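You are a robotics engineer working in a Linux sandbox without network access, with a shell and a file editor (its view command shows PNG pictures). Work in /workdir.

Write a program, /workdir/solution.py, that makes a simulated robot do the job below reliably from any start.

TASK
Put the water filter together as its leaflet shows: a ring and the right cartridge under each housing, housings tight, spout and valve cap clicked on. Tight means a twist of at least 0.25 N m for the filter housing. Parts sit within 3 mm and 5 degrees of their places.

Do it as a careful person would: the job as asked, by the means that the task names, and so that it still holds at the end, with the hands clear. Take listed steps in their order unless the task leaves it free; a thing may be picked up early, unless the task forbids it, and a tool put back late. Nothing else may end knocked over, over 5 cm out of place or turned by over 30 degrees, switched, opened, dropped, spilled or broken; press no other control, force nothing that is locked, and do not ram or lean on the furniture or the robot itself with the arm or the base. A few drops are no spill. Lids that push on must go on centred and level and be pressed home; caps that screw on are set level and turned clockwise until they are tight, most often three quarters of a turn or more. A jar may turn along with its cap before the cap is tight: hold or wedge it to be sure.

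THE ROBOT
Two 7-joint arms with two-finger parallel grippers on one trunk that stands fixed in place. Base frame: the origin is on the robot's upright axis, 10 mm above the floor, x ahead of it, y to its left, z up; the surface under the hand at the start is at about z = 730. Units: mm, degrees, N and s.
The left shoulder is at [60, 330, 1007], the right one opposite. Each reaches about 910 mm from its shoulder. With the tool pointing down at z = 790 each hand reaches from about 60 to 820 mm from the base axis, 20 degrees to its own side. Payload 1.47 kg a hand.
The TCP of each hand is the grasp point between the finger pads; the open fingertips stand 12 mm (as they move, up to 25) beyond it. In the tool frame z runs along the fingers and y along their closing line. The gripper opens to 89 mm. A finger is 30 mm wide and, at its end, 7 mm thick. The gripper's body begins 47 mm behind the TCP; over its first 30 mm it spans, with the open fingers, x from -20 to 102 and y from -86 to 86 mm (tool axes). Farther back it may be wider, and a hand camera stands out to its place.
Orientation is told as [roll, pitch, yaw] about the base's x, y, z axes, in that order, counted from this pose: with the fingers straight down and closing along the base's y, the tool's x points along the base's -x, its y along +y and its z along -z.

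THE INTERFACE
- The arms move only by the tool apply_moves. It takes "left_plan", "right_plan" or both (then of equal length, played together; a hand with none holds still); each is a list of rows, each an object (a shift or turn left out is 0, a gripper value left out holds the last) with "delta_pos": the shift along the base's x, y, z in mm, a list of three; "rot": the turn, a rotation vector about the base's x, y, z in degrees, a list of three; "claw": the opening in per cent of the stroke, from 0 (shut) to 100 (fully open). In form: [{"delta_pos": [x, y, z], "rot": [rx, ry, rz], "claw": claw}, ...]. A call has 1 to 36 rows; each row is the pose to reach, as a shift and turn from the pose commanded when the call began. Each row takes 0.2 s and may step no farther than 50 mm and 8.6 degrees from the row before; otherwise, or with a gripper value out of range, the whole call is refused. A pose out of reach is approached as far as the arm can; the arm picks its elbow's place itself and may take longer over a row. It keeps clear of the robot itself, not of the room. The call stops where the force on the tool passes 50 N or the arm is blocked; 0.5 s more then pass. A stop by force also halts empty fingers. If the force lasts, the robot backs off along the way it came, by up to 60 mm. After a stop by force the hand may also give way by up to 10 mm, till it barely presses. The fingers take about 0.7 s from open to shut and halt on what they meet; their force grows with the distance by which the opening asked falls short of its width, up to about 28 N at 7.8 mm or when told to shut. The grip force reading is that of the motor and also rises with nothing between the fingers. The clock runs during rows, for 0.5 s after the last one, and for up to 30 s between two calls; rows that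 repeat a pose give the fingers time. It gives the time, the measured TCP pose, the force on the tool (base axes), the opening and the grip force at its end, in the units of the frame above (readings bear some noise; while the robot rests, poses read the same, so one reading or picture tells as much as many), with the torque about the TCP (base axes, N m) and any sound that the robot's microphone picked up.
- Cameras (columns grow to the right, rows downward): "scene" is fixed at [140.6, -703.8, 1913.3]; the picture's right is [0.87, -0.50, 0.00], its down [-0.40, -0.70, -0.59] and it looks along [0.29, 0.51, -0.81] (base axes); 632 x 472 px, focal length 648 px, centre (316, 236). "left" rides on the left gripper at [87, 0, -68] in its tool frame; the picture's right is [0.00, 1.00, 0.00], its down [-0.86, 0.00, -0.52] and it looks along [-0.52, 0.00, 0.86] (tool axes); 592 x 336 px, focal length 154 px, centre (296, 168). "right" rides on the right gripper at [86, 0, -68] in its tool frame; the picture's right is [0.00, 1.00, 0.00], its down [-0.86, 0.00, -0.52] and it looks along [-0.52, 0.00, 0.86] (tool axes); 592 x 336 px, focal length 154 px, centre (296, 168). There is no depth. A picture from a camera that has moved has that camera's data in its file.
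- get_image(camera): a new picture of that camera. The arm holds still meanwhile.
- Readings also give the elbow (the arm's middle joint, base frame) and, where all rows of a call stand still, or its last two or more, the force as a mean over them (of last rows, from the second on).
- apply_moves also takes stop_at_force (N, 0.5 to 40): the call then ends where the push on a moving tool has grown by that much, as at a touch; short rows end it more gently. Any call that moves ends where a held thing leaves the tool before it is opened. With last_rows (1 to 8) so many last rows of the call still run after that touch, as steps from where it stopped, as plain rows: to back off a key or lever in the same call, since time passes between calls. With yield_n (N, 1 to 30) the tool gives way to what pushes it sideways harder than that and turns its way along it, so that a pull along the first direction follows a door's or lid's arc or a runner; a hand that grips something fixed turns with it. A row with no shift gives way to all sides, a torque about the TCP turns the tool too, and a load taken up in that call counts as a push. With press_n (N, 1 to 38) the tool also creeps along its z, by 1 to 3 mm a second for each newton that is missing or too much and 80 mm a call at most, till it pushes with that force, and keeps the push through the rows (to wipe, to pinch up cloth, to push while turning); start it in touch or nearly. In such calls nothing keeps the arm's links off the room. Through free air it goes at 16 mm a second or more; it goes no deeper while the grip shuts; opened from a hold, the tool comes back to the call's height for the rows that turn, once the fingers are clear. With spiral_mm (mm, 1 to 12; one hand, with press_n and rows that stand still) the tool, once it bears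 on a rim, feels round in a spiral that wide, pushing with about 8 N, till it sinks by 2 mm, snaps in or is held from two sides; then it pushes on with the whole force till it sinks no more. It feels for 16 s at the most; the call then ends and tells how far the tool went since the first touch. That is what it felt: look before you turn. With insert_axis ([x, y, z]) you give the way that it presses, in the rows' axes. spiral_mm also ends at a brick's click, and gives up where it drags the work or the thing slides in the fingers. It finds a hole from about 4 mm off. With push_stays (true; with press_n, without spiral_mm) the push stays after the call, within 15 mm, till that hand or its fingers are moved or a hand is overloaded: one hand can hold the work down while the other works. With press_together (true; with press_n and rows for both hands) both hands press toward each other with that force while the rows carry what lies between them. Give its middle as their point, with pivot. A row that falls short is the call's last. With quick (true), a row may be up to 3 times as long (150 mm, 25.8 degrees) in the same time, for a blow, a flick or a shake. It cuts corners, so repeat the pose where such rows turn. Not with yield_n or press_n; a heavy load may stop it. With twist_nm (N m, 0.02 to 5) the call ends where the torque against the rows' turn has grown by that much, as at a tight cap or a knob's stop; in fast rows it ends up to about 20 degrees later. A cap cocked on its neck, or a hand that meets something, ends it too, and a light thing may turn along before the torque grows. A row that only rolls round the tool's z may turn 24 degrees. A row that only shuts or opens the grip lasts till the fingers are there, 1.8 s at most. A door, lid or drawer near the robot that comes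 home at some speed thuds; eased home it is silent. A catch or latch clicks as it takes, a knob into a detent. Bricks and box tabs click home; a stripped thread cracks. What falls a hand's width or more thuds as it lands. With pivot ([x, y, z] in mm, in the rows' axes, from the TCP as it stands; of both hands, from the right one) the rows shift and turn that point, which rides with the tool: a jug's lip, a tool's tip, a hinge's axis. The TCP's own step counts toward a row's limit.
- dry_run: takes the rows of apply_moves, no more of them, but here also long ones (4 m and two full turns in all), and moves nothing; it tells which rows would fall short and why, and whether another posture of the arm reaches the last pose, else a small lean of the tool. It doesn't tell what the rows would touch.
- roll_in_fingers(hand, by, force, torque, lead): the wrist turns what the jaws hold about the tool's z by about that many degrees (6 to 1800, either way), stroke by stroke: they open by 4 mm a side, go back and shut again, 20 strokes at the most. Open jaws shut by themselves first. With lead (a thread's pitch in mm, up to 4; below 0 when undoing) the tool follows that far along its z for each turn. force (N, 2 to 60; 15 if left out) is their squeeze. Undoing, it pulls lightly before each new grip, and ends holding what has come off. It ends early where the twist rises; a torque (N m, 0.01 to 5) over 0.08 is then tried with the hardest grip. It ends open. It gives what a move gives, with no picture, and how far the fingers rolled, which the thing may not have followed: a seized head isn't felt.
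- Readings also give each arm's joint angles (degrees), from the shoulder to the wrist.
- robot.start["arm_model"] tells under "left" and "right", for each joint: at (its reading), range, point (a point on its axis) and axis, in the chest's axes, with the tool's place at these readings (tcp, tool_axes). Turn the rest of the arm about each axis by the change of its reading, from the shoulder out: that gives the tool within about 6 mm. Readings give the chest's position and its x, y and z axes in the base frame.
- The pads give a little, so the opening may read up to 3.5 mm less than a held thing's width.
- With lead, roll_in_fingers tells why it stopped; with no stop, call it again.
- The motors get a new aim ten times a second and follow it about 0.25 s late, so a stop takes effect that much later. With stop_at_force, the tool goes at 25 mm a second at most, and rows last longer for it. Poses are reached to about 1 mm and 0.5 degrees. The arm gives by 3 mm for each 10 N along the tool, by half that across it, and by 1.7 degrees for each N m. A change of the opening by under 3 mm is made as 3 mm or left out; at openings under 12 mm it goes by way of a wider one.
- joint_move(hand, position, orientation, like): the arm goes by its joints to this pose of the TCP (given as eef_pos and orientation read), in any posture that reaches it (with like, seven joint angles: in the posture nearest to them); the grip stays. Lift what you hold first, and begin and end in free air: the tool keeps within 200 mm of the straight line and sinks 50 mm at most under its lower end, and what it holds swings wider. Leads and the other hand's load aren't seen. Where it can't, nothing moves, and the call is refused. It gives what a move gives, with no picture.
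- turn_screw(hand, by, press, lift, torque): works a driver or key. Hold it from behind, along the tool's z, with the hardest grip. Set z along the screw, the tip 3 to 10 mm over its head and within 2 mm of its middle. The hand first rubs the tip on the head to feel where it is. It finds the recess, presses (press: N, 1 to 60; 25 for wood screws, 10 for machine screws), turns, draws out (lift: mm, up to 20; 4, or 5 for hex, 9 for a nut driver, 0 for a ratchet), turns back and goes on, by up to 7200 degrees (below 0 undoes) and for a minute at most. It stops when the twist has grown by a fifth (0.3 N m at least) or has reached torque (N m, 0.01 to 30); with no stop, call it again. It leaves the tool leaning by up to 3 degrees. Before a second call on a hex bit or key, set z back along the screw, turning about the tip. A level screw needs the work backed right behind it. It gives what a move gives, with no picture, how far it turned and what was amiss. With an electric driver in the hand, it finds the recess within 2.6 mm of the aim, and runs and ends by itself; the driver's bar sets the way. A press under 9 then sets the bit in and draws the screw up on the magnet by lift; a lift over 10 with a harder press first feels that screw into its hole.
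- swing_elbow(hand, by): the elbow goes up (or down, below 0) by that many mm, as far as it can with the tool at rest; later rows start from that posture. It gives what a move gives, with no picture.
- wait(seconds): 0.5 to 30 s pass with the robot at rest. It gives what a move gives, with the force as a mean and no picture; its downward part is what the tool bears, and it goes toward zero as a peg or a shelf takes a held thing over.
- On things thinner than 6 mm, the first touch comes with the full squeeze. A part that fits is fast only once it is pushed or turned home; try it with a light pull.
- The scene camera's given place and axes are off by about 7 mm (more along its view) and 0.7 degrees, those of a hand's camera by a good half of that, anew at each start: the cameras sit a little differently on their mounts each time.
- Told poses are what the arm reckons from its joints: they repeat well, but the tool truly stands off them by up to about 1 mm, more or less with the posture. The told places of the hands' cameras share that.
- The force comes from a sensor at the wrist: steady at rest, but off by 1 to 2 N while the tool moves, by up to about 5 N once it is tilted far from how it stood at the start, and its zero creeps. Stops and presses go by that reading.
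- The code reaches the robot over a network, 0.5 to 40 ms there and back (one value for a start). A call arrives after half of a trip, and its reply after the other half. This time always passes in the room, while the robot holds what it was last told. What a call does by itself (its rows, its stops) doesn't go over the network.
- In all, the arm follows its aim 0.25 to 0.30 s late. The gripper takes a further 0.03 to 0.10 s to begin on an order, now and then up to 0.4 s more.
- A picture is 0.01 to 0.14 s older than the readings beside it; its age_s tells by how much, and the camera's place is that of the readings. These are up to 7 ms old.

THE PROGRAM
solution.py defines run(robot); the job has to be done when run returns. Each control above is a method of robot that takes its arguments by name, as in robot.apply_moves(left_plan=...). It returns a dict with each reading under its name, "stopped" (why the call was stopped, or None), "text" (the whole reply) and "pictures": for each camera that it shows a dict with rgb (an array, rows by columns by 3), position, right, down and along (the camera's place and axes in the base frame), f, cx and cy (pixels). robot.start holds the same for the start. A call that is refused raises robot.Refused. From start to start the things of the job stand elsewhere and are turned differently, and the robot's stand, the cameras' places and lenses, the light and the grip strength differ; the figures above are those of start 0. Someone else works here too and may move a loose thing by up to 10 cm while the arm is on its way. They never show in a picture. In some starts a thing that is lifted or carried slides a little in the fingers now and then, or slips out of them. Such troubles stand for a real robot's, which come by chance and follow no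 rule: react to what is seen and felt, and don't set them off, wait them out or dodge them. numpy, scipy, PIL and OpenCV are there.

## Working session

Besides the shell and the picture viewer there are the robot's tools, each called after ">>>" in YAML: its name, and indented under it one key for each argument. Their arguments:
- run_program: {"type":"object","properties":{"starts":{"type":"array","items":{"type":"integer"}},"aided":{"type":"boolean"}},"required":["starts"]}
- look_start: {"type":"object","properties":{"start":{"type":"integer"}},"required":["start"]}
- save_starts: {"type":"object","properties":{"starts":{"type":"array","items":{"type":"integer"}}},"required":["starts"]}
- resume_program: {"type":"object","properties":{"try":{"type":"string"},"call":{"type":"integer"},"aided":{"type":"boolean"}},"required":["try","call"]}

Start 0 reads:
time_s: 0.0
left_eef_pos: [454.9, 214.9, 1060.1]
left_orientation: [0.0, 0.0, 0.1]
left_force: [0.0, 0.0, 0.0]
left_wrist_torque: [0.0, 0.0, 0.0]
left_finger_gap: 88.8
left_grasp_force: 0.0
left_joint angles: [74.5, -21.7, -48.6, 115.0, -16.3, 80.2, -149.2]
left_elbow: [77.0, 414.0, 1292.1]
right_eef_pos: [513.8, -273.4, 1007.0]
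right_orientation: [-0.2, -0.1, 0.1]
right_force: [0.0, 0.0, 0.0]
right_wrist_torque: [0.0, 0.0, 0.0]
right_finger_gap: 88.8
right_grasp_force: 0.0
right_joint angles: [97.4, -29.3, -76.5, 113.0, -29.5, 76.4, -149.7]
right_elbow: [128.0, -454.9, 1269.2]
chest position: [-0.1, -0.0, 1007.0]
chest axes: [[1.0, 0.0005, 0.0], [-0.0005, 1.0, 0.0], [0.0, 0.0, 1.0]]
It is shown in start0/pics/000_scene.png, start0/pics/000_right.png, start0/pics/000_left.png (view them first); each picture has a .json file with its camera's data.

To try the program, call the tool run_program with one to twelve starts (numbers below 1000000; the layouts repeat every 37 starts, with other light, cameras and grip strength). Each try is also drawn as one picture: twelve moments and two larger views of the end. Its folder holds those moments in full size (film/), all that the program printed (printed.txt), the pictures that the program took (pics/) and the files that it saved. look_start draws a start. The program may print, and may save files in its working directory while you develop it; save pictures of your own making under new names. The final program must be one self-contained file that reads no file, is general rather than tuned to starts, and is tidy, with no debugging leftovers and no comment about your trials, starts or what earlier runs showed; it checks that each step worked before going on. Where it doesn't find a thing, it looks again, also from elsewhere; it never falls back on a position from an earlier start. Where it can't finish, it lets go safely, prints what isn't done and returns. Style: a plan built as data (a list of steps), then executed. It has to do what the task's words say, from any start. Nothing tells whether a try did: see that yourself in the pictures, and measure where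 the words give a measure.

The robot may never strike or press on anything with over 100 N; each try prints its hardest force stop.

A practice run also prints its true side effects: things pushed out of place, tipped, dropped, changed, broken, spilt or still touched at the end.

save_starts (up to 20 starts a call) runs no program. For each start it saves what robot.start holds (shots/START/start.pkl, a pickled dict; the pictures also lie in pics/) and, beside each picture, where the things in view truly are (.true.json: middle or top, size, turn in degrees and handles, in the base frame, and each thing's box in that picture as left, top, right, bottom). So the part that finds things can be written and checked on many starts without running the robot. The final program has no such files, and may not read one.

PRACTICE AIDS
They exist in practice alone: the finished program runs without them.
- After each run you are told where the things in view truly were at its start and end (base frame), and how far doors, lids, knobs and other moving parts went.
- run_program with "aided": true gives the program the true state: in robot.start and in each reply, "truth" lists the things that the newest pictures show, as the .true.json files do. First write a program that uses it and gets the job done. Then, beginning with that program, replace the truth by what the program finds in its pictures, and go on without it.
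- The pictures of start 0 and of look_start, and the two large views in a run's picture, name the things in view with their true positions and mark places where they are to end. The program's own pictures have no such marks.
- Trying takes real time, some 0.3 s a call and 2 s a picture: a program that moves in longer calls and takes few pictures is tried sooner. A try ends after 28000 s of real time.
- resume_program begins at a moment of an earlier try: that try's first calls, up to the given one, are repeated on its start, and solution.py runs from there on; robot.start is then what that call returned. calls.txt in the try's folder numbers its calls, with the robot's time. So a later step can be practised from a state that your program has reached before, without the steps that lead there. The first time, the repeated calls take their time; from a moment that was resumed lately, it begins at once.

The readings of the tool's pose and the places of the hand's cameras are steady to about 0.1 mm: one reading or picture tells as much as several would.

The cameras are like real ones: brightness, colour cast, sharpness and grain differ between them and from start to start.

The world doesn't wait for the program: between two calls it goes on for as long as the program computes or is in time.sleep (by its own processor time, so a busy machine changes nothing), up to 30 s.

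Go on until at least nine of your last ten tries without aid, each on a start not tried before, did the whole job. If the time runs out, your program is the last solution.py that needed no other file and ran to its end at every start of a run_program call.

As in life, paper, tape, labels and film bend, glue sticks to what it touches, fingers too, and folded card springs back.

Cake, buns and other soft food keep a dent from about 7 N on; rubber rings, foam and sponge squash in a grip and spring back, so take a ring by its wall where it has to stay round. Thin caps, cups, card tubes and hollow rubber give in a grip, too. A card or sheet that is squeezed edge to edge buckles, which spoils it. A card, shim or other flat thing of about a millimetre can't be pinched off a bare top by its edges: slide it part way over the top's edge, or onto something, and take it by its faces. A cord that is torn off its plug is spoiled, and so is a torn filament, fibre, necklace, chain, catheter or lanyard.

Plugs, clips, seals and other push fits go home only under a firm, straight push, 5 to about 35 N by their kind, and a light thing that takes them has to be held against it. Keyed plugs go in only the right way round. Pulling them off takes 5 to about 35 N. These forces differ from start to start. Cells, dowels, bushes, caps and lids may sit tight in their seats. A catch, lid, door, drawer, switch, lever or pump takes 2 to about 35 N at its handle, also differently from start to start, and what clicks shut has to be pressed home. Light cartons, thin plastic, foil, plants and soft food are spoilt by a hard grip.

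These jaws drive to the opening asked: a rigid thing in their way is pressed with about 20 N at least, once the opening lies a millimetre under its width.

```bash
cd /workdir; ls -laR . | head -50; cat start0/pics/*.json; nproc; free -g; python3 -c "import cv2, scipy, numpy; print(cv2.__version__, scipy.__version__, numpy.__version__)"
```

```text
.:
total 16
drwxr-xr-x  4 agent agent 4096 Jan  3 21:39 .
drwxr-xr-x 22 root  root  4096 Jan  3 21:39 ..
drwxr-xr-x  2 agent agent 4096 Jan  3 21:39 pics
drwxr-xr-x  3 agent agent 4096 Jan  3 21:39 start0

./pics:
total 8
drwxr-xr-x 2 agent agent 4096 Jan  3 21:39 .
drwxr-xr-x 4 agent agent 4096 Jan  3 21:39 ..

./start0:
total 12
drwxr-xr-x 3 agent agent 4096 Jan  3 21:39 .
drwxr-xr-x 4 agent agent 4096 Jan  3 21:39 ..
drwxr-xr-x 2 agent agent 4096 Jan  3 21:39 pics

./start0/pics:
total 1000
drwxr-xr-x 2 agent agent   4096 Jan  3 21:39 .
drwxr-xr-x 3 agent agent   4096 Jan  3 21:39 ..
-rw-r--r-- 1 agent agent    195 Jan  1  1970 000_left.json
-rw-r--r-- 1 agent agent 299548 Jan  1  1970 000_left.png
-rw-r--r-- 1 agent agent    196 Jan  1  1970 000_right.json
-rw-r--r-- 1 agent agent 287547 Jan  1  1970 000_right.png
-rw-r--r-- 1 agent agent    197 Jan  1  1970 000_scene.json
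-rw-r--r-- 1 agent agent 405708 Jan  1  1970 000_scene.png
{"position": [368.1, 213.8, 1127.4], "right": [-0.0009, 1.0, -0.0015], "down": [0.8552, 0.0015, 0.5183], "along": [0.5183, -0.0009, -0.8552], "f": 153.6, "cx": 296.0, "cy": 168.0, "age_s": 0.043}{"position": [427.8, -273.1, 1073.6], "right": [-0.0006, 1.0, -0.0039], "down": [0.8543, 0.0025, 0.5198], "along": [0.5198, -0.0031, -0.8543], "f": 153.6, "cx": 296.0, "cy": 168.0, "age_s": 0.045}{"position": [140.6, -703.8, 1913.3], "right": [0.8681, -0.4963, 0.0], "down": [-0.4005, -0.7005, -0.5907], "along": [0.2932, 0.5128, -0.8069], "f": 648.4, "cx": 316.0, "cy": 236.0, "age_s": 0.075}2
               total        used        free      shared  buff/cache   available
Mem:               3           0           3           0           0           3
Swap:              0           0           0
4.12.0 1.16.1 2.3.5
```

View /workdir/start0/pics/000_scene.png

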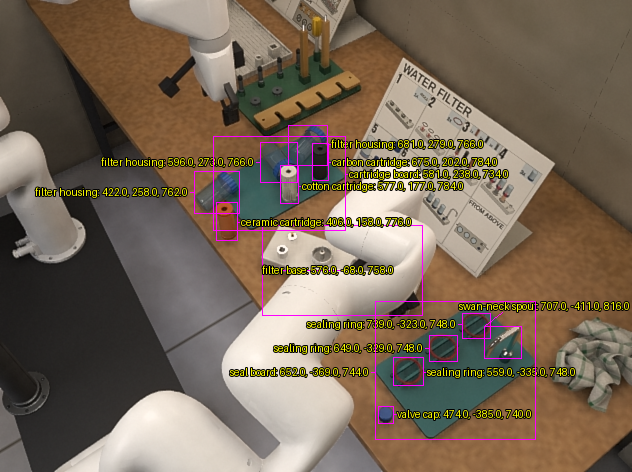

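View /workdir/start0/pics/000_right.png

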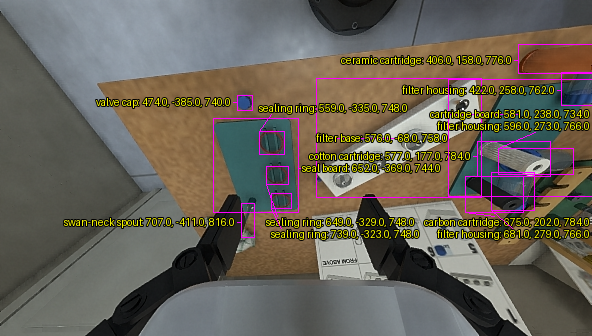

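View /workdir/start0/pics/000_left.png

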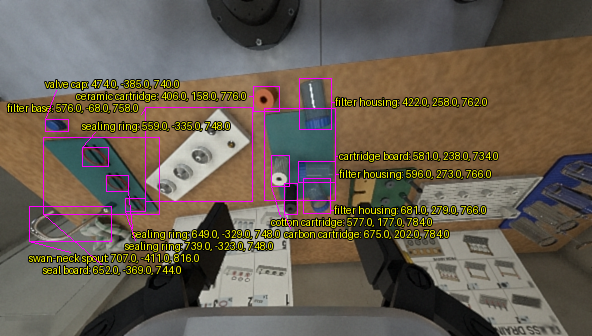

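>>> save_starts:
  starts: [0,1,2,3,4,5,6,7,8,9,10,11,12,13,14,15,16,17,18,19]

```text
shots/0: start.pkl, pics/000_scene.true.json, pics/000_right.true.json, pics/000_left.true.json
shots/1: start.pkl, pics/000_scene.true.json, pics/000_right.true.json, pics/000_left.true.json
shots/2: start.pkl, pics/000_scene.true.json, pics/000_right.true.json, pics/000_left.true.json
shots/3: start.pkl, pics/000_scene.true.json, pics/000_right.true.json, pics/000_left.true.json
shots/4: start.pkl, pics/000_scene.true.json, pics/000_right.true.json, pics/000_left.true.json
shots/5: start.pkl, pics/000_scene.true.json, pics/000_right.true.json, pics/000_left.true.json
shots/6: start.pkl, pics/000_scene.true.json, pics/000_right.true.json, pics/000_left.true.json
shots/7: start.pkl, pics/000_scene.true.json, pics/000_right.true.json, pics/000_left.true.json
shots/8: start.pkl, pics/000_scene.true.json, pics/000_right.true.json, pics/000_left.true.json
shots/9: start.pkl, pics/000_scene.true.json, pics/000_right.true.json, pics/000_left.true.json
shots/10: start.pkl, pics/000_scene.true.json, pics/000_right.true.json, pics/000_left.true.json
shots/11: start.pkl, pics/000_scene.true.json, pics/000_right.true.json, pics/000_left.true.json
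shots/12: start.pkl, pics/000_scene.true.json, pics/000_right.true.json, pics/000_left.true.json
shots/13: start.pkl, pics/000_scene.true.json, pics/000_right.true.json, pics/000_left.true.json
shots/14: start.pkl, pics/000_scene.true.json, pics/000_right.true.json, pics/000_left.true.json
shots/15: start.pkl, pics/000_scene.true.json, pics/000_right.true.json, pics/000_left.true.json
shots/16: start.pkl, pics/000_scene.true.json, pics/000_right.true.json, pics/000_left.true.json
shots/17: start.pkl, pics/000_scene.true.json, pics/000_right.true.json, pics/000_left.true.json
shots/18: start.pkl, pics/000_scene.true.json, pics/000_right.true.json, pics/000_left.true.json
shots/19: start.pkl, pics/000_scene.true.json, pics/000_right.true.json, pics/000_left.true.json
```

>>> save_starts:
  starts: [20,21,22,23,24,25,26,27,28,29,30,31,32,33,34,35,36]

```text
shots/20: start.pkl, pics/000_scene.true.json, pics/000_right.true.json, pics/000_left.true.json
shots/21: start.pkl, pics/000_scene.true.json, pics/000_right.true.json, pics/000_left.true.json
shots/22: start.pkl, pics/000_scene.true.json, pics/000_right.true.json, pics/000_left.true.json
shots/23: start.pkl, pics/000_scene.true.json, pics/000_right.true.json, pics/000_left.true.json
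shots/24: start.pkl, pics/000_scene.true.json, pics/000_right.true.json, pics/000_left.true.json
shots/25: start.pkl, pics/000_scene.true.json, pics/000_right.true.json, pics/000_left.true.json
shots/26: start.pkl, pics/000_scene.true.json, pics/000_right.true.json, pics/000_left.true.json
shots/27: start.pkl, pics/000_scene.true.json, pics/000_right.true.json, pics/000_left.true.json
shots/28: start.pkl, pics/000_scene.true.json, pics/000_right.true.json, pics/000_left.true.json
shots/29: start.pkl, pics/000_scene.true.json, pics/000_right.true.json, pics/000_left.true.json
shots/30: start.pkl, pics/000_scene.true.json, pics/000_right.true.json, pics/000_left.true.json
shots/31: start.pkl, pics/000_scene.true.json, pics/000_right.true.json, pics/000_left.true.json
shots/32: start.pkl, pics/000_scene.true.json, pics/000_right.true.json, pics/000_left.true.json
shots/33: start.pkl, pics/000_scene.true.json, pics/000_right.true.json, pics/000_left.true.json
shots/34: start.pkl, pics/000_scene.true.json, pics/000_right.true.json, pics/000_left.true.json
shots/35: start.pkl, pics/000_scene.true.json, pics/000_right.true.json, pics/000_left.true.json
shots/36: start.pkl, pics/000_scene.true.json, pics/000_right.true.json, pics/000_left.true.json
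```

```bash
cd /workdir; ls shots/0/pics; cat shots/0/pics/000_scene.true.json; echo; python3 -c "
import pickle
d=pickle.load(open('shots/0/start.pkl','rb'))
for k,v in d.items():
    if k!='pictures': print(k,':',v)
print({k:{a:(b if a!='rgb' else b.shape) for a,b in v.items()} for k,v in d['pictures'].items()})
"
mkdir -p v; python3 -c "
from PIL import Image
im=Image.open('shots/0/pics/000_scene.png'); im.resize((1580,1180),Image.LANCZOS).save('v/a.png')"
```

```text
000_left.json
000_left.png
000_left.true.json
000_right.json
000_right.png
000_right.true.json
000_scene.json
000_scene.png
000_scene.true.json
{"time_s": 0.0, "things": [{"name": "filter base", "centre": [576.0, -68.0, 758.0], "size": [352.0, 100.0, 56.0], "yaw": 127.0, "tilt": 0, "foot_top_z": [730.0, 786.0], "box": [262, 225, 422, 315]}, {"name": "cotton cartridge", "centre": [577.0, 177.0, 784.0], "size": [37.0, 35.0, 92.0], "yaw": -26.0, "tilt": 0, "foot_top_z": [738.0, 830.0], "box": [280, 165, 298, 203]}, {"name": "carbon cartridge", "centre": [675.0, 202.0, 784.0], "size": [37.0, 35.0, 92.0], "yaw": -84.0, "tilt": 0, "foot_top_z": [738.0, 830.0], "box": [312, 143, 328, 180]}, {"name": "ceramic cartridge", "centre": [406.0, 158.0, 776.0], "size": [37.0, 35.0, 92.0], "yaw": 123.0, "tilt": 0, "foot_top_z": [730.0, 822.0], "box": [216, 202, 237, 240]}, {"name": "sealing ring", "centre": [559.0, -335.0, 748.0], "size": [56.0, 56.0, 4.0], "yaw": -86.0, "tilt": 0, "foot_top_z": [746.0, 750.0], "box": [393, 357, 423, 385]}, {"name": "sealing ring", "centre": [649.0, -329.0, 748.0], "size": [56.0, 56.0, 4.0], "yaw": -86.0, "tilt": 0, "foot_top_z": [746.0, 750.0], "box": [429, 335, 457, 361]}, {"name": "sealing ring", "centre": [739.0, -323.0, 748.0], "size": [56.0, 56.0, 4.0], "yaw": -86.0, "tilt": 0, "foot_top_z":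 [746.0, 750.0], "box": [462, 313, 490, 338]}, {"name": "filter housing", "centre": [422.0, 258.0, 762.0], "size": [57.0, 57.0, 96.0], "yaw": -174.0, "tilt": 98, "foot_top_z": [727.0, 798.0], "box": [194, 171, 239, 213]}, {"name": "filter housing", "centre": [596.0, 273.0, 766.0], "size": [57.0, 57.0, 96.0], "yaw": 91.0, "tilt": 92, "foot_top_z": [736.0, 796.0], "box": [260, 142, 297, 182]}, {"name": "filter housing", "centre": [681.0, 279.0, 766.0], "size": [57.0, 57.0, 96.0], "yaw": -157.0, "tilt": 92, "foot_top_z": [736.0, 796.0], "box": [288, 125, 327, 165]}, {"name": "swan-neck spout", "centre": [707.0, -411.0, 816.0], "size": [90.0, 18.0, 156.0], "yaw": -176.0, "tilt": 1, "foot_top_z": [737.0, 895.0], "box": [484, 326, 521, 358]}, {"name": "valve cap", "centre": [474.0, -385.0, 740.0], "size": [27.0, 27.0, 19.0], "yaw": -154.0, "tilt": 0, "foot_top_z": [730.0, 749.0], "box": [378, 406, 393, 423]}, {"name": "seal board", "centre": [652.0, -369.0, 744.0], "size": [175.0, 280.0, 28.0], "yaw": -86.0, "tilt": 0, "foot_top_z": [730.0, 758.0], "box": [375, 301, 535, 439]}, {"name": "cartridge board", "centre": [581.0, 238.0, 734.0], "size": [175.0, 280.0, 8.0], "yaw": -84.0, "tilt": 0, "foot_top_z": [730.0, 738.0], "box": [213, 136, 345, 230]}]}
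stopped : None
text : time_s: 0.0
left_eef_pos: [454.9, 214.9, 1060.1]
left_orientation: [0.0, 0.0, 0.1]
left_force: [0.0, 0.0, 0.0]
left_wrist_torque: [0.0, 0.0, 0.0]
left_finger_gap: 88.8
left_grasp_force: 0.0
left_joint angles: [74.5, -21.7, -48.6, 115.0, -16.3, 80.2, -149.2]
left_elbow: [77.0, 414.0, 1292.1]
right_eef_pos: [513.8, -273.4, 1007.0]
right_orientation: [-0.2, -0.1, 0.1]
right_force: [0.0, 0.0, 0.0]
right_wrist_torque: [0.0, 0.0, 0.0]
right_finger_gap: 88.8
right_grasp_force: 0.0
right_joint angles: [97.4, -29.3, -76.5, 113.0, -29.5, 76.4, -149.7]
right_elbow: [128.0, -454.9, 1269.2]
chest position: [-0.1, -0.0, 1007.0]
chest axes: [[1.0, 0.0005, 0.0], [-0.0005, 1.0, 0.0], [0.0, 0.0, 1.0]]
time_s : 0.0
left_eef_pos : [454.9, 214.9, 1060.1]
left_orientation : [0.0, 0.0, 0.1]
left_force : [0.0, 0.0, 0.0]
left_wrist_torque : [0.0, 0.0, 0.0]
left_finger_gap : 88.8
left_grasp_force : 0.0
left_joint angles : [74.5, -21.7, -48.6, 115.0, -16.3, 80.2, -149.2]
left_elbow : [77.0, 414.0, 1292.1]
right_eef_pos : [513.8, -273.4, 1007.0]
right_orientation : [-0.2, -0.1, 0.1]
right_force : [0.0, 0.0, 0.0]
right_wrist_torque : [0.0, 0.0, 0.0]
right_finger_gap : 88.8
right_grasp_force : 0.0
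right_joint angles : [97.4, -29.3, -76.5, 113.0, -29.5, 76.4, -149.7]
right_elbow : [128.0, -454.9, 1269.2]
chest position : [-0.1, -0.0, 1007.0]
chest axes : [[1.0, 0.0005, 0.0], [-0.0005, 1.0, 0.0], [0.0, 0.0, 1.0]]
arm_model : {'left': {'at': [74.45, -21.69, -48.64, 114.96, -16.35, 80.17, -149.18], 'range': [[-175.0, 175.0], [-116.0, 118.0], [-175.0, 175.0], [-3.0, 181.0], [-175.0, 175.0], [-95.0, 178.0], [-175.0, 175.0]], 'point': [[60.0, 330.0, 0.0], [60.0, 330.0, 0.0], [31.0, 434.3, 272.2], [77.6, 413.9, 285.1], [389.6, 253.5, 299.9], [389.6, 253.5, 299.9], [454.9, 214.6, 202.9]], 'axis': [[0.0, 0.0, -1.0], [0.9634, 0.2681, 0.0], [0.0991, -0.3561, -0.9292], [0.4496, 0.8491, -0.2775], [-0.8466, 0.5041, 0.1707], [0.5116, 0.8593, -0.0002], [0.0001, 0.0001, 1.0]], 'slides': [False, False, False, False, False, False, False], 'tcp': [454.9, 214.6, 53.1], 'tool_axes': [[-1.0, -0.0009, 0.0001], [-0.0009, 1.0, -0.0001], [-0.0001, -0.0001, -1.0]]}, 'right': {'at': [97.41, -29.29, -76.5, 112.98, -29.5, 76.39, -149.66], 'range': [[-175.0, 175.0], [-116.0, 118.0], [-175.0, 175.0], [-3.0, 181.0], [-175.0, 175.0], [-95.0, 178.0], [-175.0, 175.0]], 'point': [[60.0, -330.0, 0.0], [60.0, -330.0, 0.0], [78.5, -472.1, 255.6], [127.7, -454.9, 261.5], [447.9, -311.6, 246.6], [447.9, -311.6, 246.6], [513.7, -273.4, 149.6]], 'axis': [[0.0, 0.0, 1.0], [-0.9916, -0.129, 0.0], [0.0631, -0.4851, 0.8722], [-0.3409, 0.8109, 0.4757], [0.8389, 0.4908, -0.2354], [-0.5056, 0.8627, -0.0033], [0.0016, -0.0029, -1.0]], 'slides': [False, False, False, False, False, False, False], 'tcp': [513.9, -273.9, -0.2], 'tool_axes': [[-1.0, -0.0006, -0.0016], [-0.0006, 1.0, -0.0029], [0.0016, -0.0029, -1.0]]}}
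{'scene': {'position': array([ 140.6, -703.8, 1913.3]), 'right': array([ 0.8681, -0.4963,  0.    ]), 'down': array([-0.4005, -0.7005, -0.5907]), 'along': array([ 0.2932,  0.5128, -0.8069]), 'f': 648.4, 'cx': 316.0, 'cy': 236.0, 'age_s': 0.075, 'rgb': (472, 632, 3)}, 'right': {'position': array([ 427.8, -273.1, 1073.6]), 'right': array([-6.0e-04,  1.0e+00, -3.9e-03]), 'down': array([0.8543, 0.0025, 0.5198]), 'along': array([ 0.5198, -0.0031, -0.8543]), 'f': 153.6, 'cx': 296.0, 'cy': 168.0, 'age_s': 0.045, 'rgb': (336, 592, 3)}, 'left': {'position': array([ 368.1,  213.8, 1127.4]), 'right': array([-9.0e-04,  1.0e+00, -1.5e-03]), 'down': array([0.8552, 0.0015, 0.5183]), 'along': array([ 0.5183, -0.0009, -0.8552]), 'f': 153.6, 'cx': 296.0, 'cy': 168.0, 'age_s': 0.043, 'rgb': (336, 592, 3)}}
```

View /workdir/v/a.png

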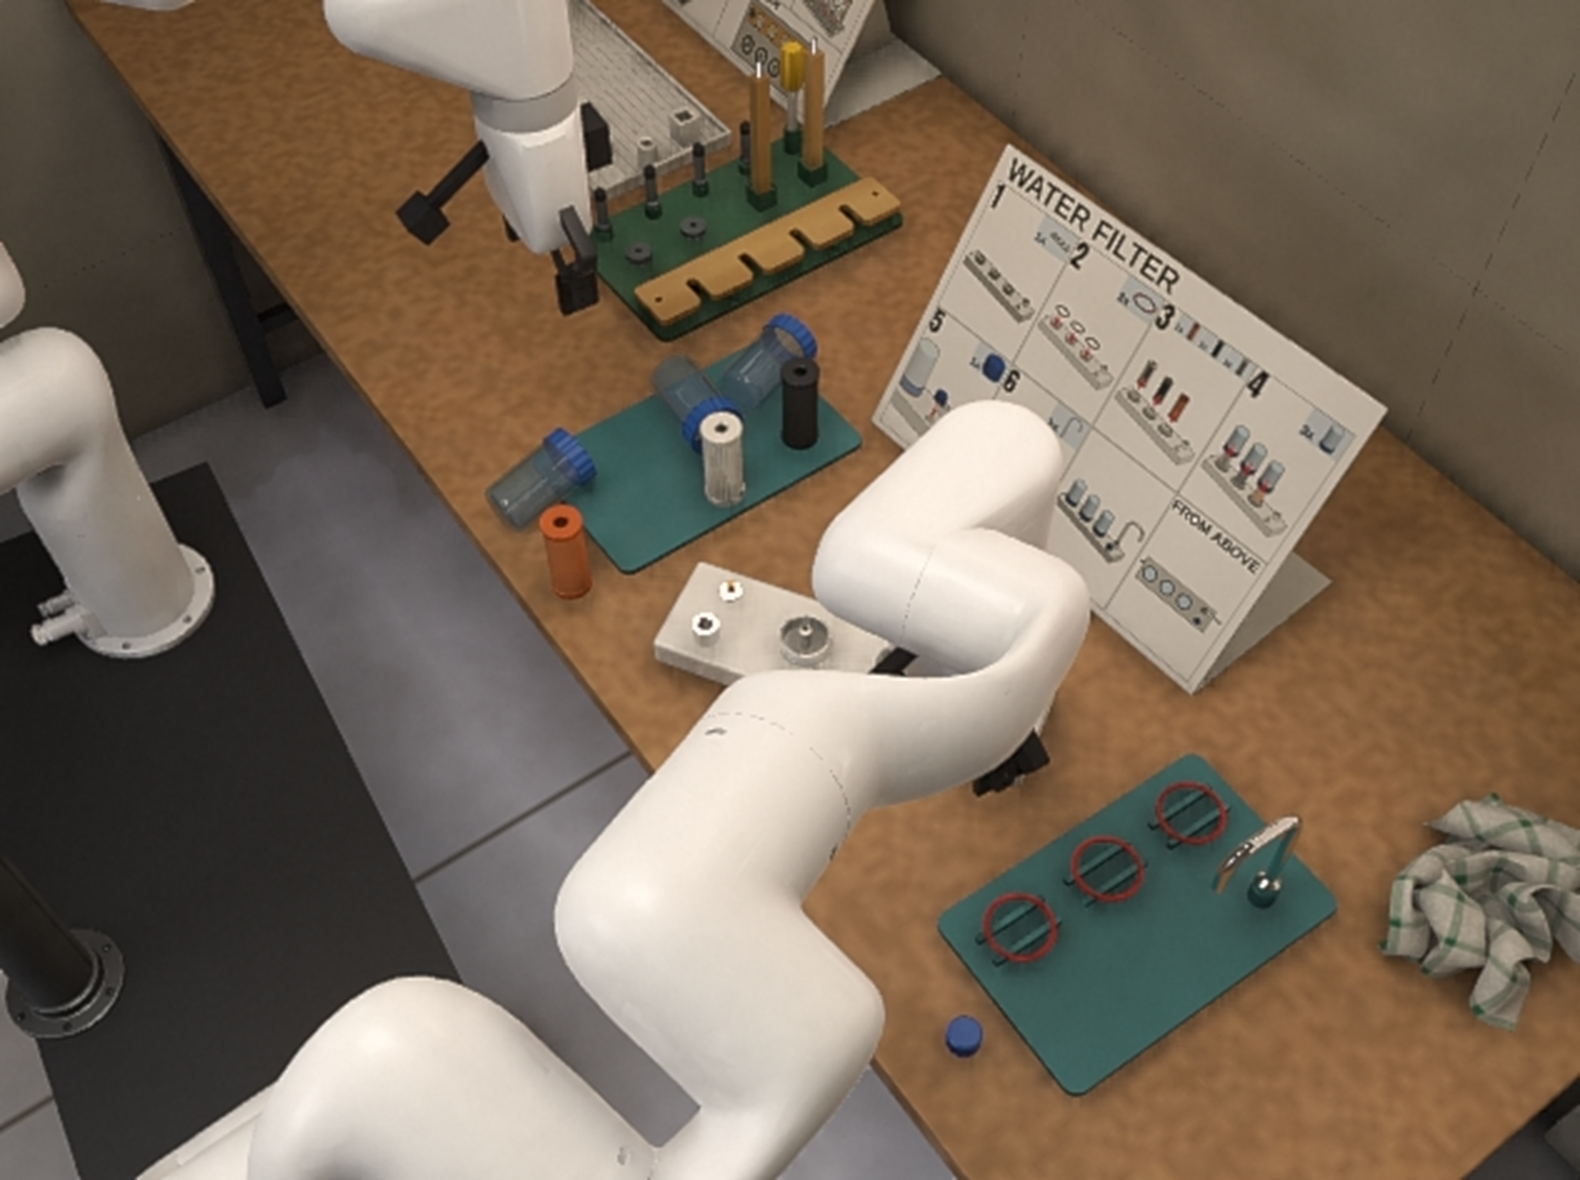

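```bash
cd /workdir; cat > tr.py <<'E'
import json,glob
def truth(s):
    T={}
    for c in ['scene','left','right']:
        for t in json.load(open(f'shots/{s}/pics/000_{c}.true.json'))['things']:
            T[(t['name'],tuple(t['centre']))]=t
    return list(T.values())
E
python3 -c "
from tr import *
import collections
names=collections.Counter()
for s in range(37):
    for t in truth(s): names[(t['name'],tuple(t['size']))]+=1
for k,v in sorted(names.items()): print(k,v)
for s in range(37):
    T=truth(s)
    f=lambda n:' '.join('(%d,%d,%d y%d t%d)'%(*t['centre'],t['yaw'],t['tilt']) for t in T if n in t['name'])
    print(s,'B',f('base'),'H',f('housing'),'S',f('spout'),'V',f('valve'))
"
python3 -c "
from PIL import Image
for k in range(0,36,12):
  W=Image.new('RGB',(632*4,472*3))
  for i in range(12):
    W.paste(Image.open(f'shots/{k+i+1}/pics/000_scene.png'),(632*(i%4),472*(i//4)))
  W.save(f'v/m{k}.png')
"
```

```text
('carbon cartridge', (37.0, 35.0, 92.0)) 37
('cartridge board', (175.0, 280.0, 8.0)) 33
('ceramic cartridge', (37.0, 35.0, 92.0)) 37
('cotton cartridge', (37.0, 35.0, 92.0)) 37
('filter base', (352.0, 100.0, 56.0)) 37
('filter housing', (57.0, 57.0, 96.0)) 111
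('filter leaflet', (420.0, 193.0, 265.0)) 7
('peg', (16.0, 16.0, 66.0)) 5
('seal board', (175.0, 280.0, 28.0)) 31
('sealing ring', (56.0, 56.0, 4.0)) 111
('slotted hanger', (310.0, 58.0, 8.0)) 3
('swan-neck spout', (90.0, 18.0, 156.0)) 37
('thumb nut', (26.0, 26.0, 15.0)) 9
('valve cap', (27.0, 27.0, 19.0)) 37
0 B (576,-68,758 y127 t0) H (422,258,762 y-174 t98) (596,273,766 y91 t92) (681,279,766 y-157 t92) S (707,-411,816 y-176 t1) V (474,-385,740 y-154 t0)
1 B (564,41,777 y-97 t0) H (450,370,805 y-86 t0) (540,376,805 y-86 t0) (630,383,805 y-86 t0) S (625,-343,835 y170 t1) V (494,-296,767 y73 t0)
2 B (546,-143,773 y30 t0) H (508,189,801 y-95 t0) (598,181,801 y-95 t0) (688,173,801 y-95 t0) S (601,-529,831 y175 t1) V (365,-491,754 y-129 t0)
3 B (509,-60,761 y-102 t0) H (429,278,789 y-95 t0) (519,270,789 y-95 t0) (608,262,789 y-95 t0) S (514,-422,818 y173 t1) V (292,-451,742 y-109 t0)
4 B (598,171,759 y-136 t0) H (450,437,765 y149 t90) (577,457,787 y-80 t0) (666,473,787 y-80 t0) S (758,-226,817 y-168 t1) V (576,-273,748 y-168 t0)
5 B (542,-66,761 y51 t0) H (457,288,789 y-86 t0) (547,294,789 y-86 t0) (637,300,789 y-86 t0) S (646,-383,819 y-176 t1) V (457,-396,750 y138 t0)
6 B (596,-218,766 y-30 t0) H (617,204,794 y-100 t0) (706,189,794 y-100 t0) (795,174,794 y-100 t0) S (590,-491,823 y165 t1) V (393,-369,747 y-161 t0)
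7 B (515,-155,770 y-35 t0) H (507,226,798 y-94 t0) (597,221,798 y-94 t0) (687,215,798 y-94 t0) S (600,-505,827 y174 t1) V (431,-492,759 y66 t0)
8 B (593,-68,772 y159 t0) H (484,272,800 y-87 t0) (574,277,800 y-87 t0) (664,282,800 y-87 t0) S (681,-403,829 y-176 t1) V (522,-466,758 y-94 t23)
9 B (580,-193,771 y-5 t0) H (447,179,776 y-179 t85) (603,189,799 y-92 t0) (693,185,799 y-92 t0) S (628,-488,829 y178 t1) V (455,-597,753 y13 t0)
10 B (623,-137,760 y60 t0) H (545,200,788 y-88 t0) (635,204,788 y-88 t0) (725,208,788 y-88 t0) S (754,-506,818 y-172 t1) V (501,-449,742 y58 t0)
11 B (591,98,767 y134 t0) H (460,424,774 y-167 t93) (579,435,795 y-82 t0) (668,448,795 y-82 t0) S (716,-259,825 y-167 t1) V (531,-307,757 y-94 t0)
12 B (588,-115,760 y72 t0) H (558,210,788 y-91 t0) (648,208,788 y-91 t0) (738,206,788 y-91 t0) S (687,-468,818 y179 t1) V (466,-381,742 y179 t0)
13 B (558,-12,776 y-152 t0) H (340,341,782 y-143 t90) (472,376,804 y-77 t0) (559,396,804 y-77 t0) S (708,-301,834 y-174 t1) V (540,-344,766 y58 t0)
14 B (500,-118,776 y173 t0) H (437,186,782 y174 t94) (564,175,804 y-95 t0) (654,167,804 y-95 t0) S (535,-549,833 y166 t1) V (366,-517,765 y6 t0)
15 B (527,8,759 y-46 t0) H (465,328,787 y-99 t0) (554,315,787 y-99 t0) (643,302,787 y-99 t0) S (580,-415,817 y169 t1) V (421,-413,749 y107 t0)
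16 B (566,-58,761 y95 t0) H (471,283,789 y-93 t0) (561,278,789 y-93 t0) (651,273,789 y-93 t0) S (569,-421,818 y175 t1) V (391,-447,750 y153 t0)
17 B (562,127,765 y-26 t0) H (456,409,793 y-79 t0) (543,412,773 y175 t92) (633,442,793 y-79 t0) S (728,-268,823 y-175 t1) V (568,-312,755 y-73 t0)
18 B (632,6,777 y-31 t0) H (580,308,805 y-93 t0) (670,304,805 y-93 t0) (760,300,805 y-93 t0) S (678,-397,834 y174 t1) V (458,-336,758 y102 t0)
19 B (444,-142,767 y-120 t0) H (424,207,795 y-93 t0) (514,203,795 y-93 t0) (604,198,795 y-93 t0) S (545,-498,824 y-179 t1) V (310,-464,748 y-172 t0)
20 B (614,-103,760 y41 t0) H (628,244,788 y-97 t0) (718,233,788 y-97 t0) (807,222,788 y-97 t0) S (627,-445,817 y168 t1) V (448,-393,749 y-13 t0)
21 B (481,-139,760 y51 t0) H (480,199,788 y-101 t0) (569,182,788 y-101 t0) (657,165,788 y-101 t0) S (494,-491,818 y169 t1) V (311,-446,750 y114 t0)
22 B (445,-111,766 y120 t0) H (454,245,794 y-96 t0) (544,236,794 y-96 t0) (633,227,794 y-96 t0) S (494,-465,824 y169 t1) V (318,-414,756 y97 t0)
23 B (542,-206,763 y-161 t0) H (558,132,791 y-103 t0) (646,112,791 y-103 t0) (734,91,791 y-103 t0) S (511,-569,820 y161 t1) V (371,-495,752 y-87 t0)
24 B (519,16,760 y-163 t0) H (382,345,788 y-80 t0) (490,350,767 y65 t92) (559,375,788 y-80 t0) S (620,-320,817 y-177 t1) V (457,-309,749 y138 t0)
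25 B (543,-188,759 y143 t0) H (514,167,787 y-99 t0) (603,154,787 y-99 t0) (692,140,787 y-99 t0) S (534,-549,817 y168 t1) V (346,-548,748 y-34 t0)
26 B (466,139,767 y-29 t0) H (347,426,795 y-83 t0) (436,437,795 y-83 t0) (526,448,795 y-83 t0) S (565,-228,825 y-173 t1) V (429,-308,749 y-81 t0)
27 B (603,-230,765 y-90 t0) H (527,116,771 y-133 t90) (620,100,773 y2 t92) (736,78,793 y-100 t0) S (597,-608,823 y168 t1) V (368,-604,747 y-150 t0)
28 B (553,19,765 y127 t0) H (428,344,793 y-90 t0) (520,322,773 y147 t92) (608,345,793 y-90 t0) S (582,-335,823 y-179 t1) V (401,-315,755 y-144 t0)
29 B (540,3,778 y-53 t0) H (403,328,785 y-81 t92) (537,338,806 y-85 t0) (627,346,806 y-85 t0) S (644,-345,836 y177 t1) V (443,-373,765 y-42 t34)
30 B (530,-57,759 y-33 t0) H (457,327,767 y106 t92) (571,329,787 y-90 t0) (661,330,787 y-90 t0) S (651,-392,817 y177 t1) V (421,-393,741 y-44 t0)
31 B (457,-89,776 y-129 t0) H (465,248,804 y-97 t0) (554,238,804 y-97 t0) (644,227,804 y-97 t0) S (527,-469,834 y174 t1) V (341,-451,765 y-166 t0)
32 B (571,108,766 y-78 t0) H (403,426,774 y-64 t92) (516,447,794 y-80 t0) (605,463,794 y-80 t0) S (697,-225,824 y-173 t1) V (486,-225,748 y-90 t0)
33 B (482,-25,761 y-59 t0) H (454,309,789 y-100 t0) (543,294,789 y-100 t0) (631,279,789 y-100 t0) S (500,-430,819 y168 t1) V (289,-306,743 y-113 t0)
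34 B (532,8,769 y24 t0) H (368,392,797 y-78 t0) (456,410,797 y-78 t0) (544,428,797 y-78 t0) S (672,-272,827 y-163 t1) V (496,-331,759 y61 t0)
35 B (603,-91,767 y46 t0) H (493,223,771 y179 t99) (643,224,795 y-89 t0) (733,225,795 y-89 t0) S (704,-491,824 y171 t1) V (548,-490,756 y-40 t0)
36 B (521,-33,770 y26 t0) H (489,287,798 y-97 t0) (578,277,798 y-97 t0) (667,266,798 y-97 t0) S (559,-415,828 y168 t1) V (328,-387,752 y38 t0)
```

View /workdir/v/m0.png

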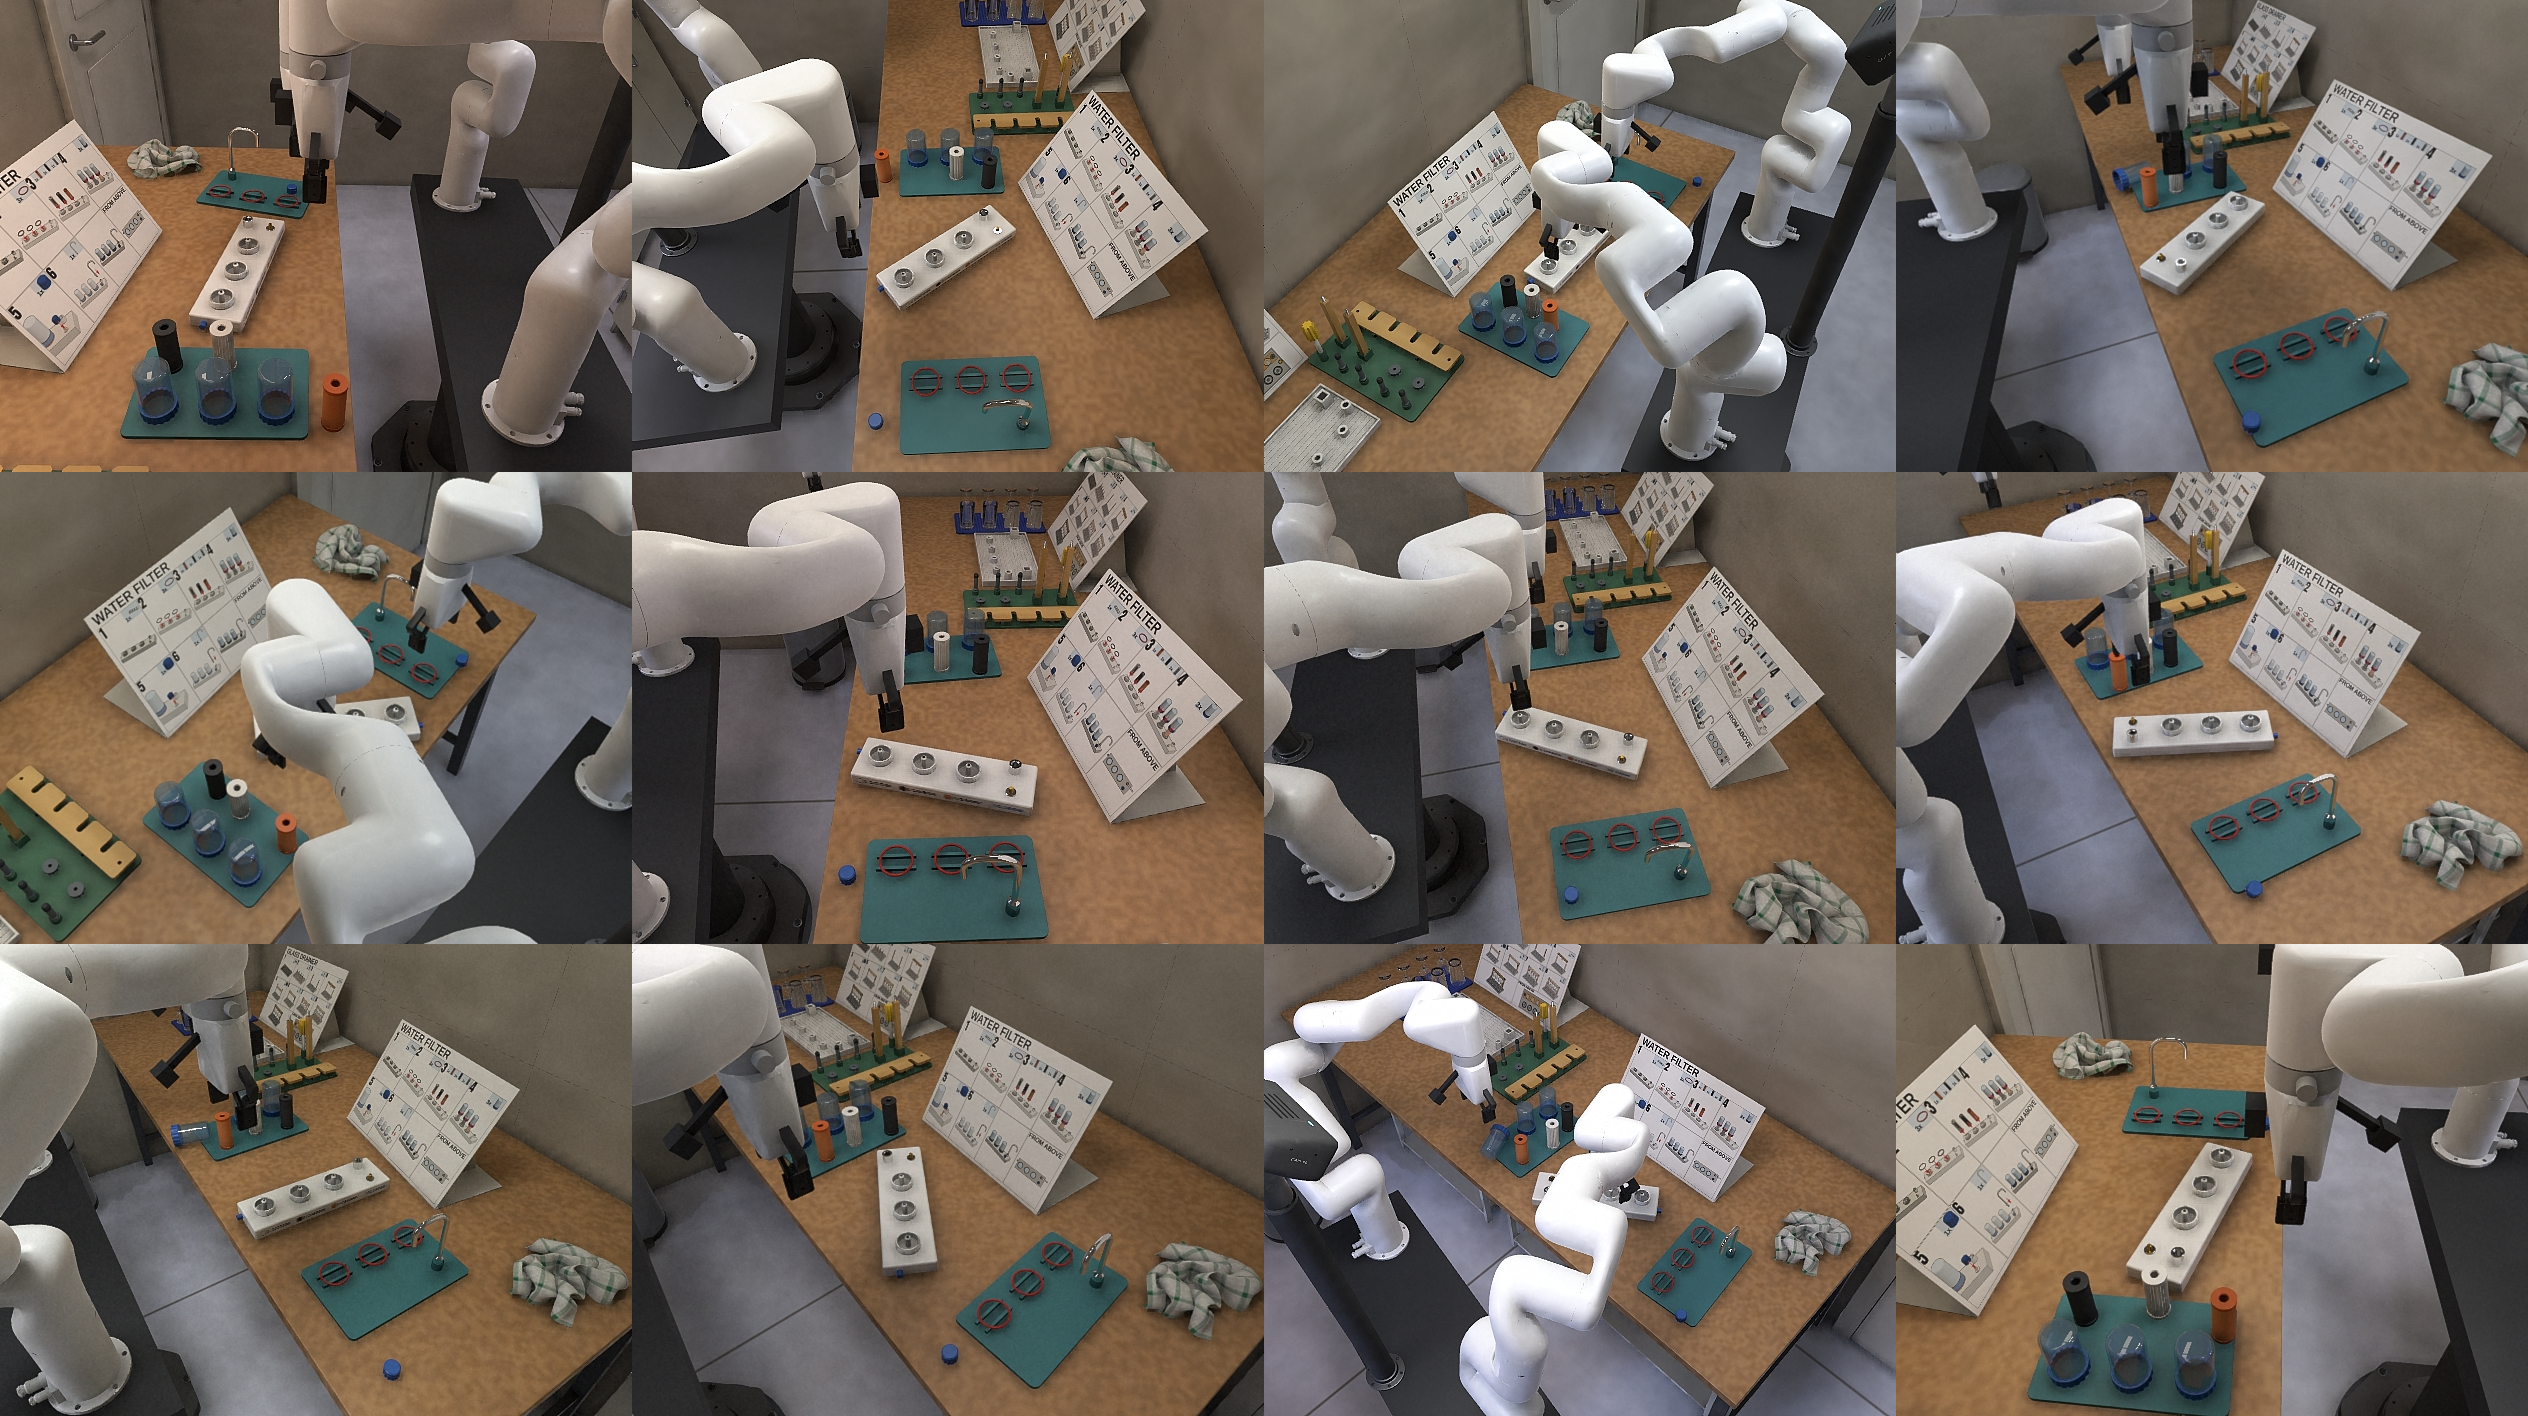

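```bash
cd /workdir; python3 -c "
from tr import *
import pickle
for s in range(37):
    T=truth(s)
    d=pickle.load(open(f'shots/{s}/start.pkl','rb'))
    f=lambda n:' '.join('(%d,%d,%d t%d)'%(*t['centre'],t['tilt']) for t in T if n in t['name'])
    g=lambda n:' '.join('(%d,%d,%d y%d)'%(*t['centre'],t['yaw']) for t in T if n in t['name'])
    print(s,'z',[t['foot_top_z'][0] for t in T if 'base' in t['name']][0],'Ce',f('ceramic'),'Co',f('cotton'),'Ca',f('carbon'),'R',f('ring').split(') (')[0],max(t['tilt'] for t in T if 'ring' in t['name']),'L',g('leaflet'), 'ch',d['chest position'][2])
"

```

```text
0 z 730.0 Ce (406,158,776 t0) Co (577,177,784 t0) Ca (675,202,784 t0) R (559,-335,748 t0 0 L  ch 1007.0
1 z 749.0 Ce (361,379,795 t0) Co (546,292,803 t0) Ca (636,298,803 t0) R (499,-234,767 t0 0 L  ch 1007.1
2 z 745.0 Ce (415,141,791 t0) Co (606,115,799 t0) Ca (685,74,799 t0) R (467,-432,763 t0 0 L  ch 1007.0
3 z 733.0 Ce (451,209,787 t0) Co (511,186,787 t0) Ca (578,184,787 t0) R (383,-320,751 t0 0 L (793,4,866 y-96) ch 1006.9
4 z 731.0 Ce (483,336,785 t0) Co (554,384,785 t0) Ca (668,383,785 t0) R (600,-173,749 t0 0 L  ch 1006.8
5 z 733.0 Ce (439,199,787 t0) Co (553,209,787 t0) Ca (618,209,787 t0) R (498,-308,751 t0 0 L  ch 1006.8
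6 z 738.0 Ce (582,103,792 t0) Co (692,105,792 t0) Ca (776,70,792 t0) R (474,-372,756 t0 0 L  ch 1007.0
7 z 742.0 Ce (409,168,788 t0) Co (575,145,796 t0) Ca (682,130,796 t0) R (467,-405,760 t0 0 L  ch 1007.0
8 z 744.0 Ce (502,163,798 t0) Co (578,192,798 t0) Ca (646,198,798 t0) R (533,-327,762 t0 0 L  ch 1007.0
9 z 743.0 Ce (509,108,797 t0) Co (604,124,797 t0) Ca (689,100,797 t0) R (489,-397,761 t0 0 L  ch 1007.1
10 z 732.0 Ce (573,112,786 t0) Co (653,122,786 t0) Ca (746,106,786 t0) R (601,-441,750 t0 0 L  ch 1007.0
11 z 739.0 Ce (502,339,793 t0) Co (606,334,793 t0) Ca (680,363,793 t0) R (558,-210,757 t0 0 L  ch 1006.8
12 z 732.0 Ce (524,134,786 t0) Co (627,101,786 t0) Ca (736,121,786 t0) R (546,-380,750 t0 0 L  ch 1007.0
13 z 748.0 Ce (385,274,802 t0) Co (490,293,802 t0) Ca (590,291,802 t0) R (557,-232,766 t0 0 L  ch 1006.7
14 z 748.0 Ce (373,101,794 t0) Co (582,80,802 t0) Ca (646,82,802 t0) R (417,-433,766 t0 0 L (790,-210,880 y-96) ch 1006.9
15 z 731.0 Ce (421,241,785 t0) Co (551,251,785 t0) Ca (616,202,785 t0) R (456,-304,749 t0 0 L  ch 1007.0
16 z 733.0 Ce (377,181,779 t0) Co (543,177,787 t0) Ca (638,180,787 t0) R (434,-324,751 t0 0 L  ch 1006.9
17 z 737.0 Ce (440,337,791 t0) Co (549,327,791 t0) Ca (649,359,791 t0) R (579,-195,755 t0 0 L  ch 1007.1
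18 z 749.0 Ce (493,210,795 t0) Co (652,203,803 t0) Ca (756,215,803 t0) R (545,-298,767 t0 0 L  ch 1007.0
19 z 739.0 Ce (381,142,793 t0) Co (480,139,793 t0) Ca (600,113,793 t0) R (400,-417,757 t0 0 L  ch 1007.1
20 z 732.0 Ce (530,197,778 t0) Co (700,138,786 t0) Ca (797,138,786 t0) R (505,-333,750 t0 0 L  ch 1007.0
21 z 732.0 Ce (460,92,786 t0) Co (553,98,786 t0) Ca (641,81,786 t0) R (370,-381,750 t0 0 L (824,-224,865 y-98) ch 1006.9
22 z 738.0 Ce (446,160,792 t0) Co (511,134,792 t0) Ca (625,143,792 t0) R (370,-354,756 t0 0 L (802,-93,871 y-97) ch 1007.1
23 z 735.0 Ce (462,144,781 t0) Co (627,29,789 t0) Ca (714,8,789 t0) R (404,-442,753 t0 0 L (853,-238,867 y-105) ch 1007.0
24 z 732.0 Ce (351,258,786 t0) Co (508,277,786 t0) Ca (592,312,786 t0) R (474,-241,750 t0 0 L  ch 1007.0
25 z 731.0 Ce (483,107,785 t0) Co (609,70,785 t0) Ca (680,56,785 t0) R (412,-436,749 t0 0 L  ch 1007.1
26 z 739.0 Ce (343,335,793 t0) Co (447,353,793 t0) Ca (536,364,793 t0) R (413,-161,757 t0 0 L (748,223,872 y-84) ch 1007.1
27 z 737.0 Ce (506,36,791 t0) Co (632,11,791 t0) Ca (735,9,791 t0) R (474,-496,755 t0 0 L  ch 1007.2
28 z 737.0 Ce (360,227,783 t0) Co (495,241,791 t0) Ca (608,260,791 t0) R (437,-253,755 t0 0 L  ch 1006.8
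29 z 750.0 Ce (375,237,796 t0) Co (542,235,804 t0) Ca (634,262,804 t0) R (506,-253,768 t0 0 L  ch 1007.1
30 z 731.0 Ce (477,224,785 t0) Co (572,244,785 t0) Ca (643,251,785 t0) R (513,-300,749 t0 0 L  ch 1007.0
31 z 748.0 Ce (469,155,802 t0) Co (545,153,802 t0) Ca (634,143,802 t0) R (395,-369,766 t0 0 L  ch 1007.0
32 z 738.0 Ce (443,348,792 t0) Co (514,370,792 t0) Ca (589,383,792 t0) R (545,-159,756 t0 0 L  ch 1006.9
33 z 733.0 Ce (352,298,779 t0) Co (528,210,787 t0) Ca (606,183,787 t0) R (379,-317,751 t0 0 L (808,-46,866 y-94) ch 1006.9
34 z 741.0 Ce (290,346,787 t0) Co (473,327,795 t0) Ca (539,339,795 t0) R (510,-232,759 t0 0 L  ch 1007.1
35 z 739.0 Ce (466,127,785 t0) Co (644,139,793 t0) Ca (751,132,793 t0) R (577,-385,757 t0 0 L  ch 1007.0
36 z 742.0 Ce (461,216,796 t0) Co (541,198,796 t0) Ca (657,181,796 t0) R (437,-303,760 t0 0 L  ch 1007.0
```

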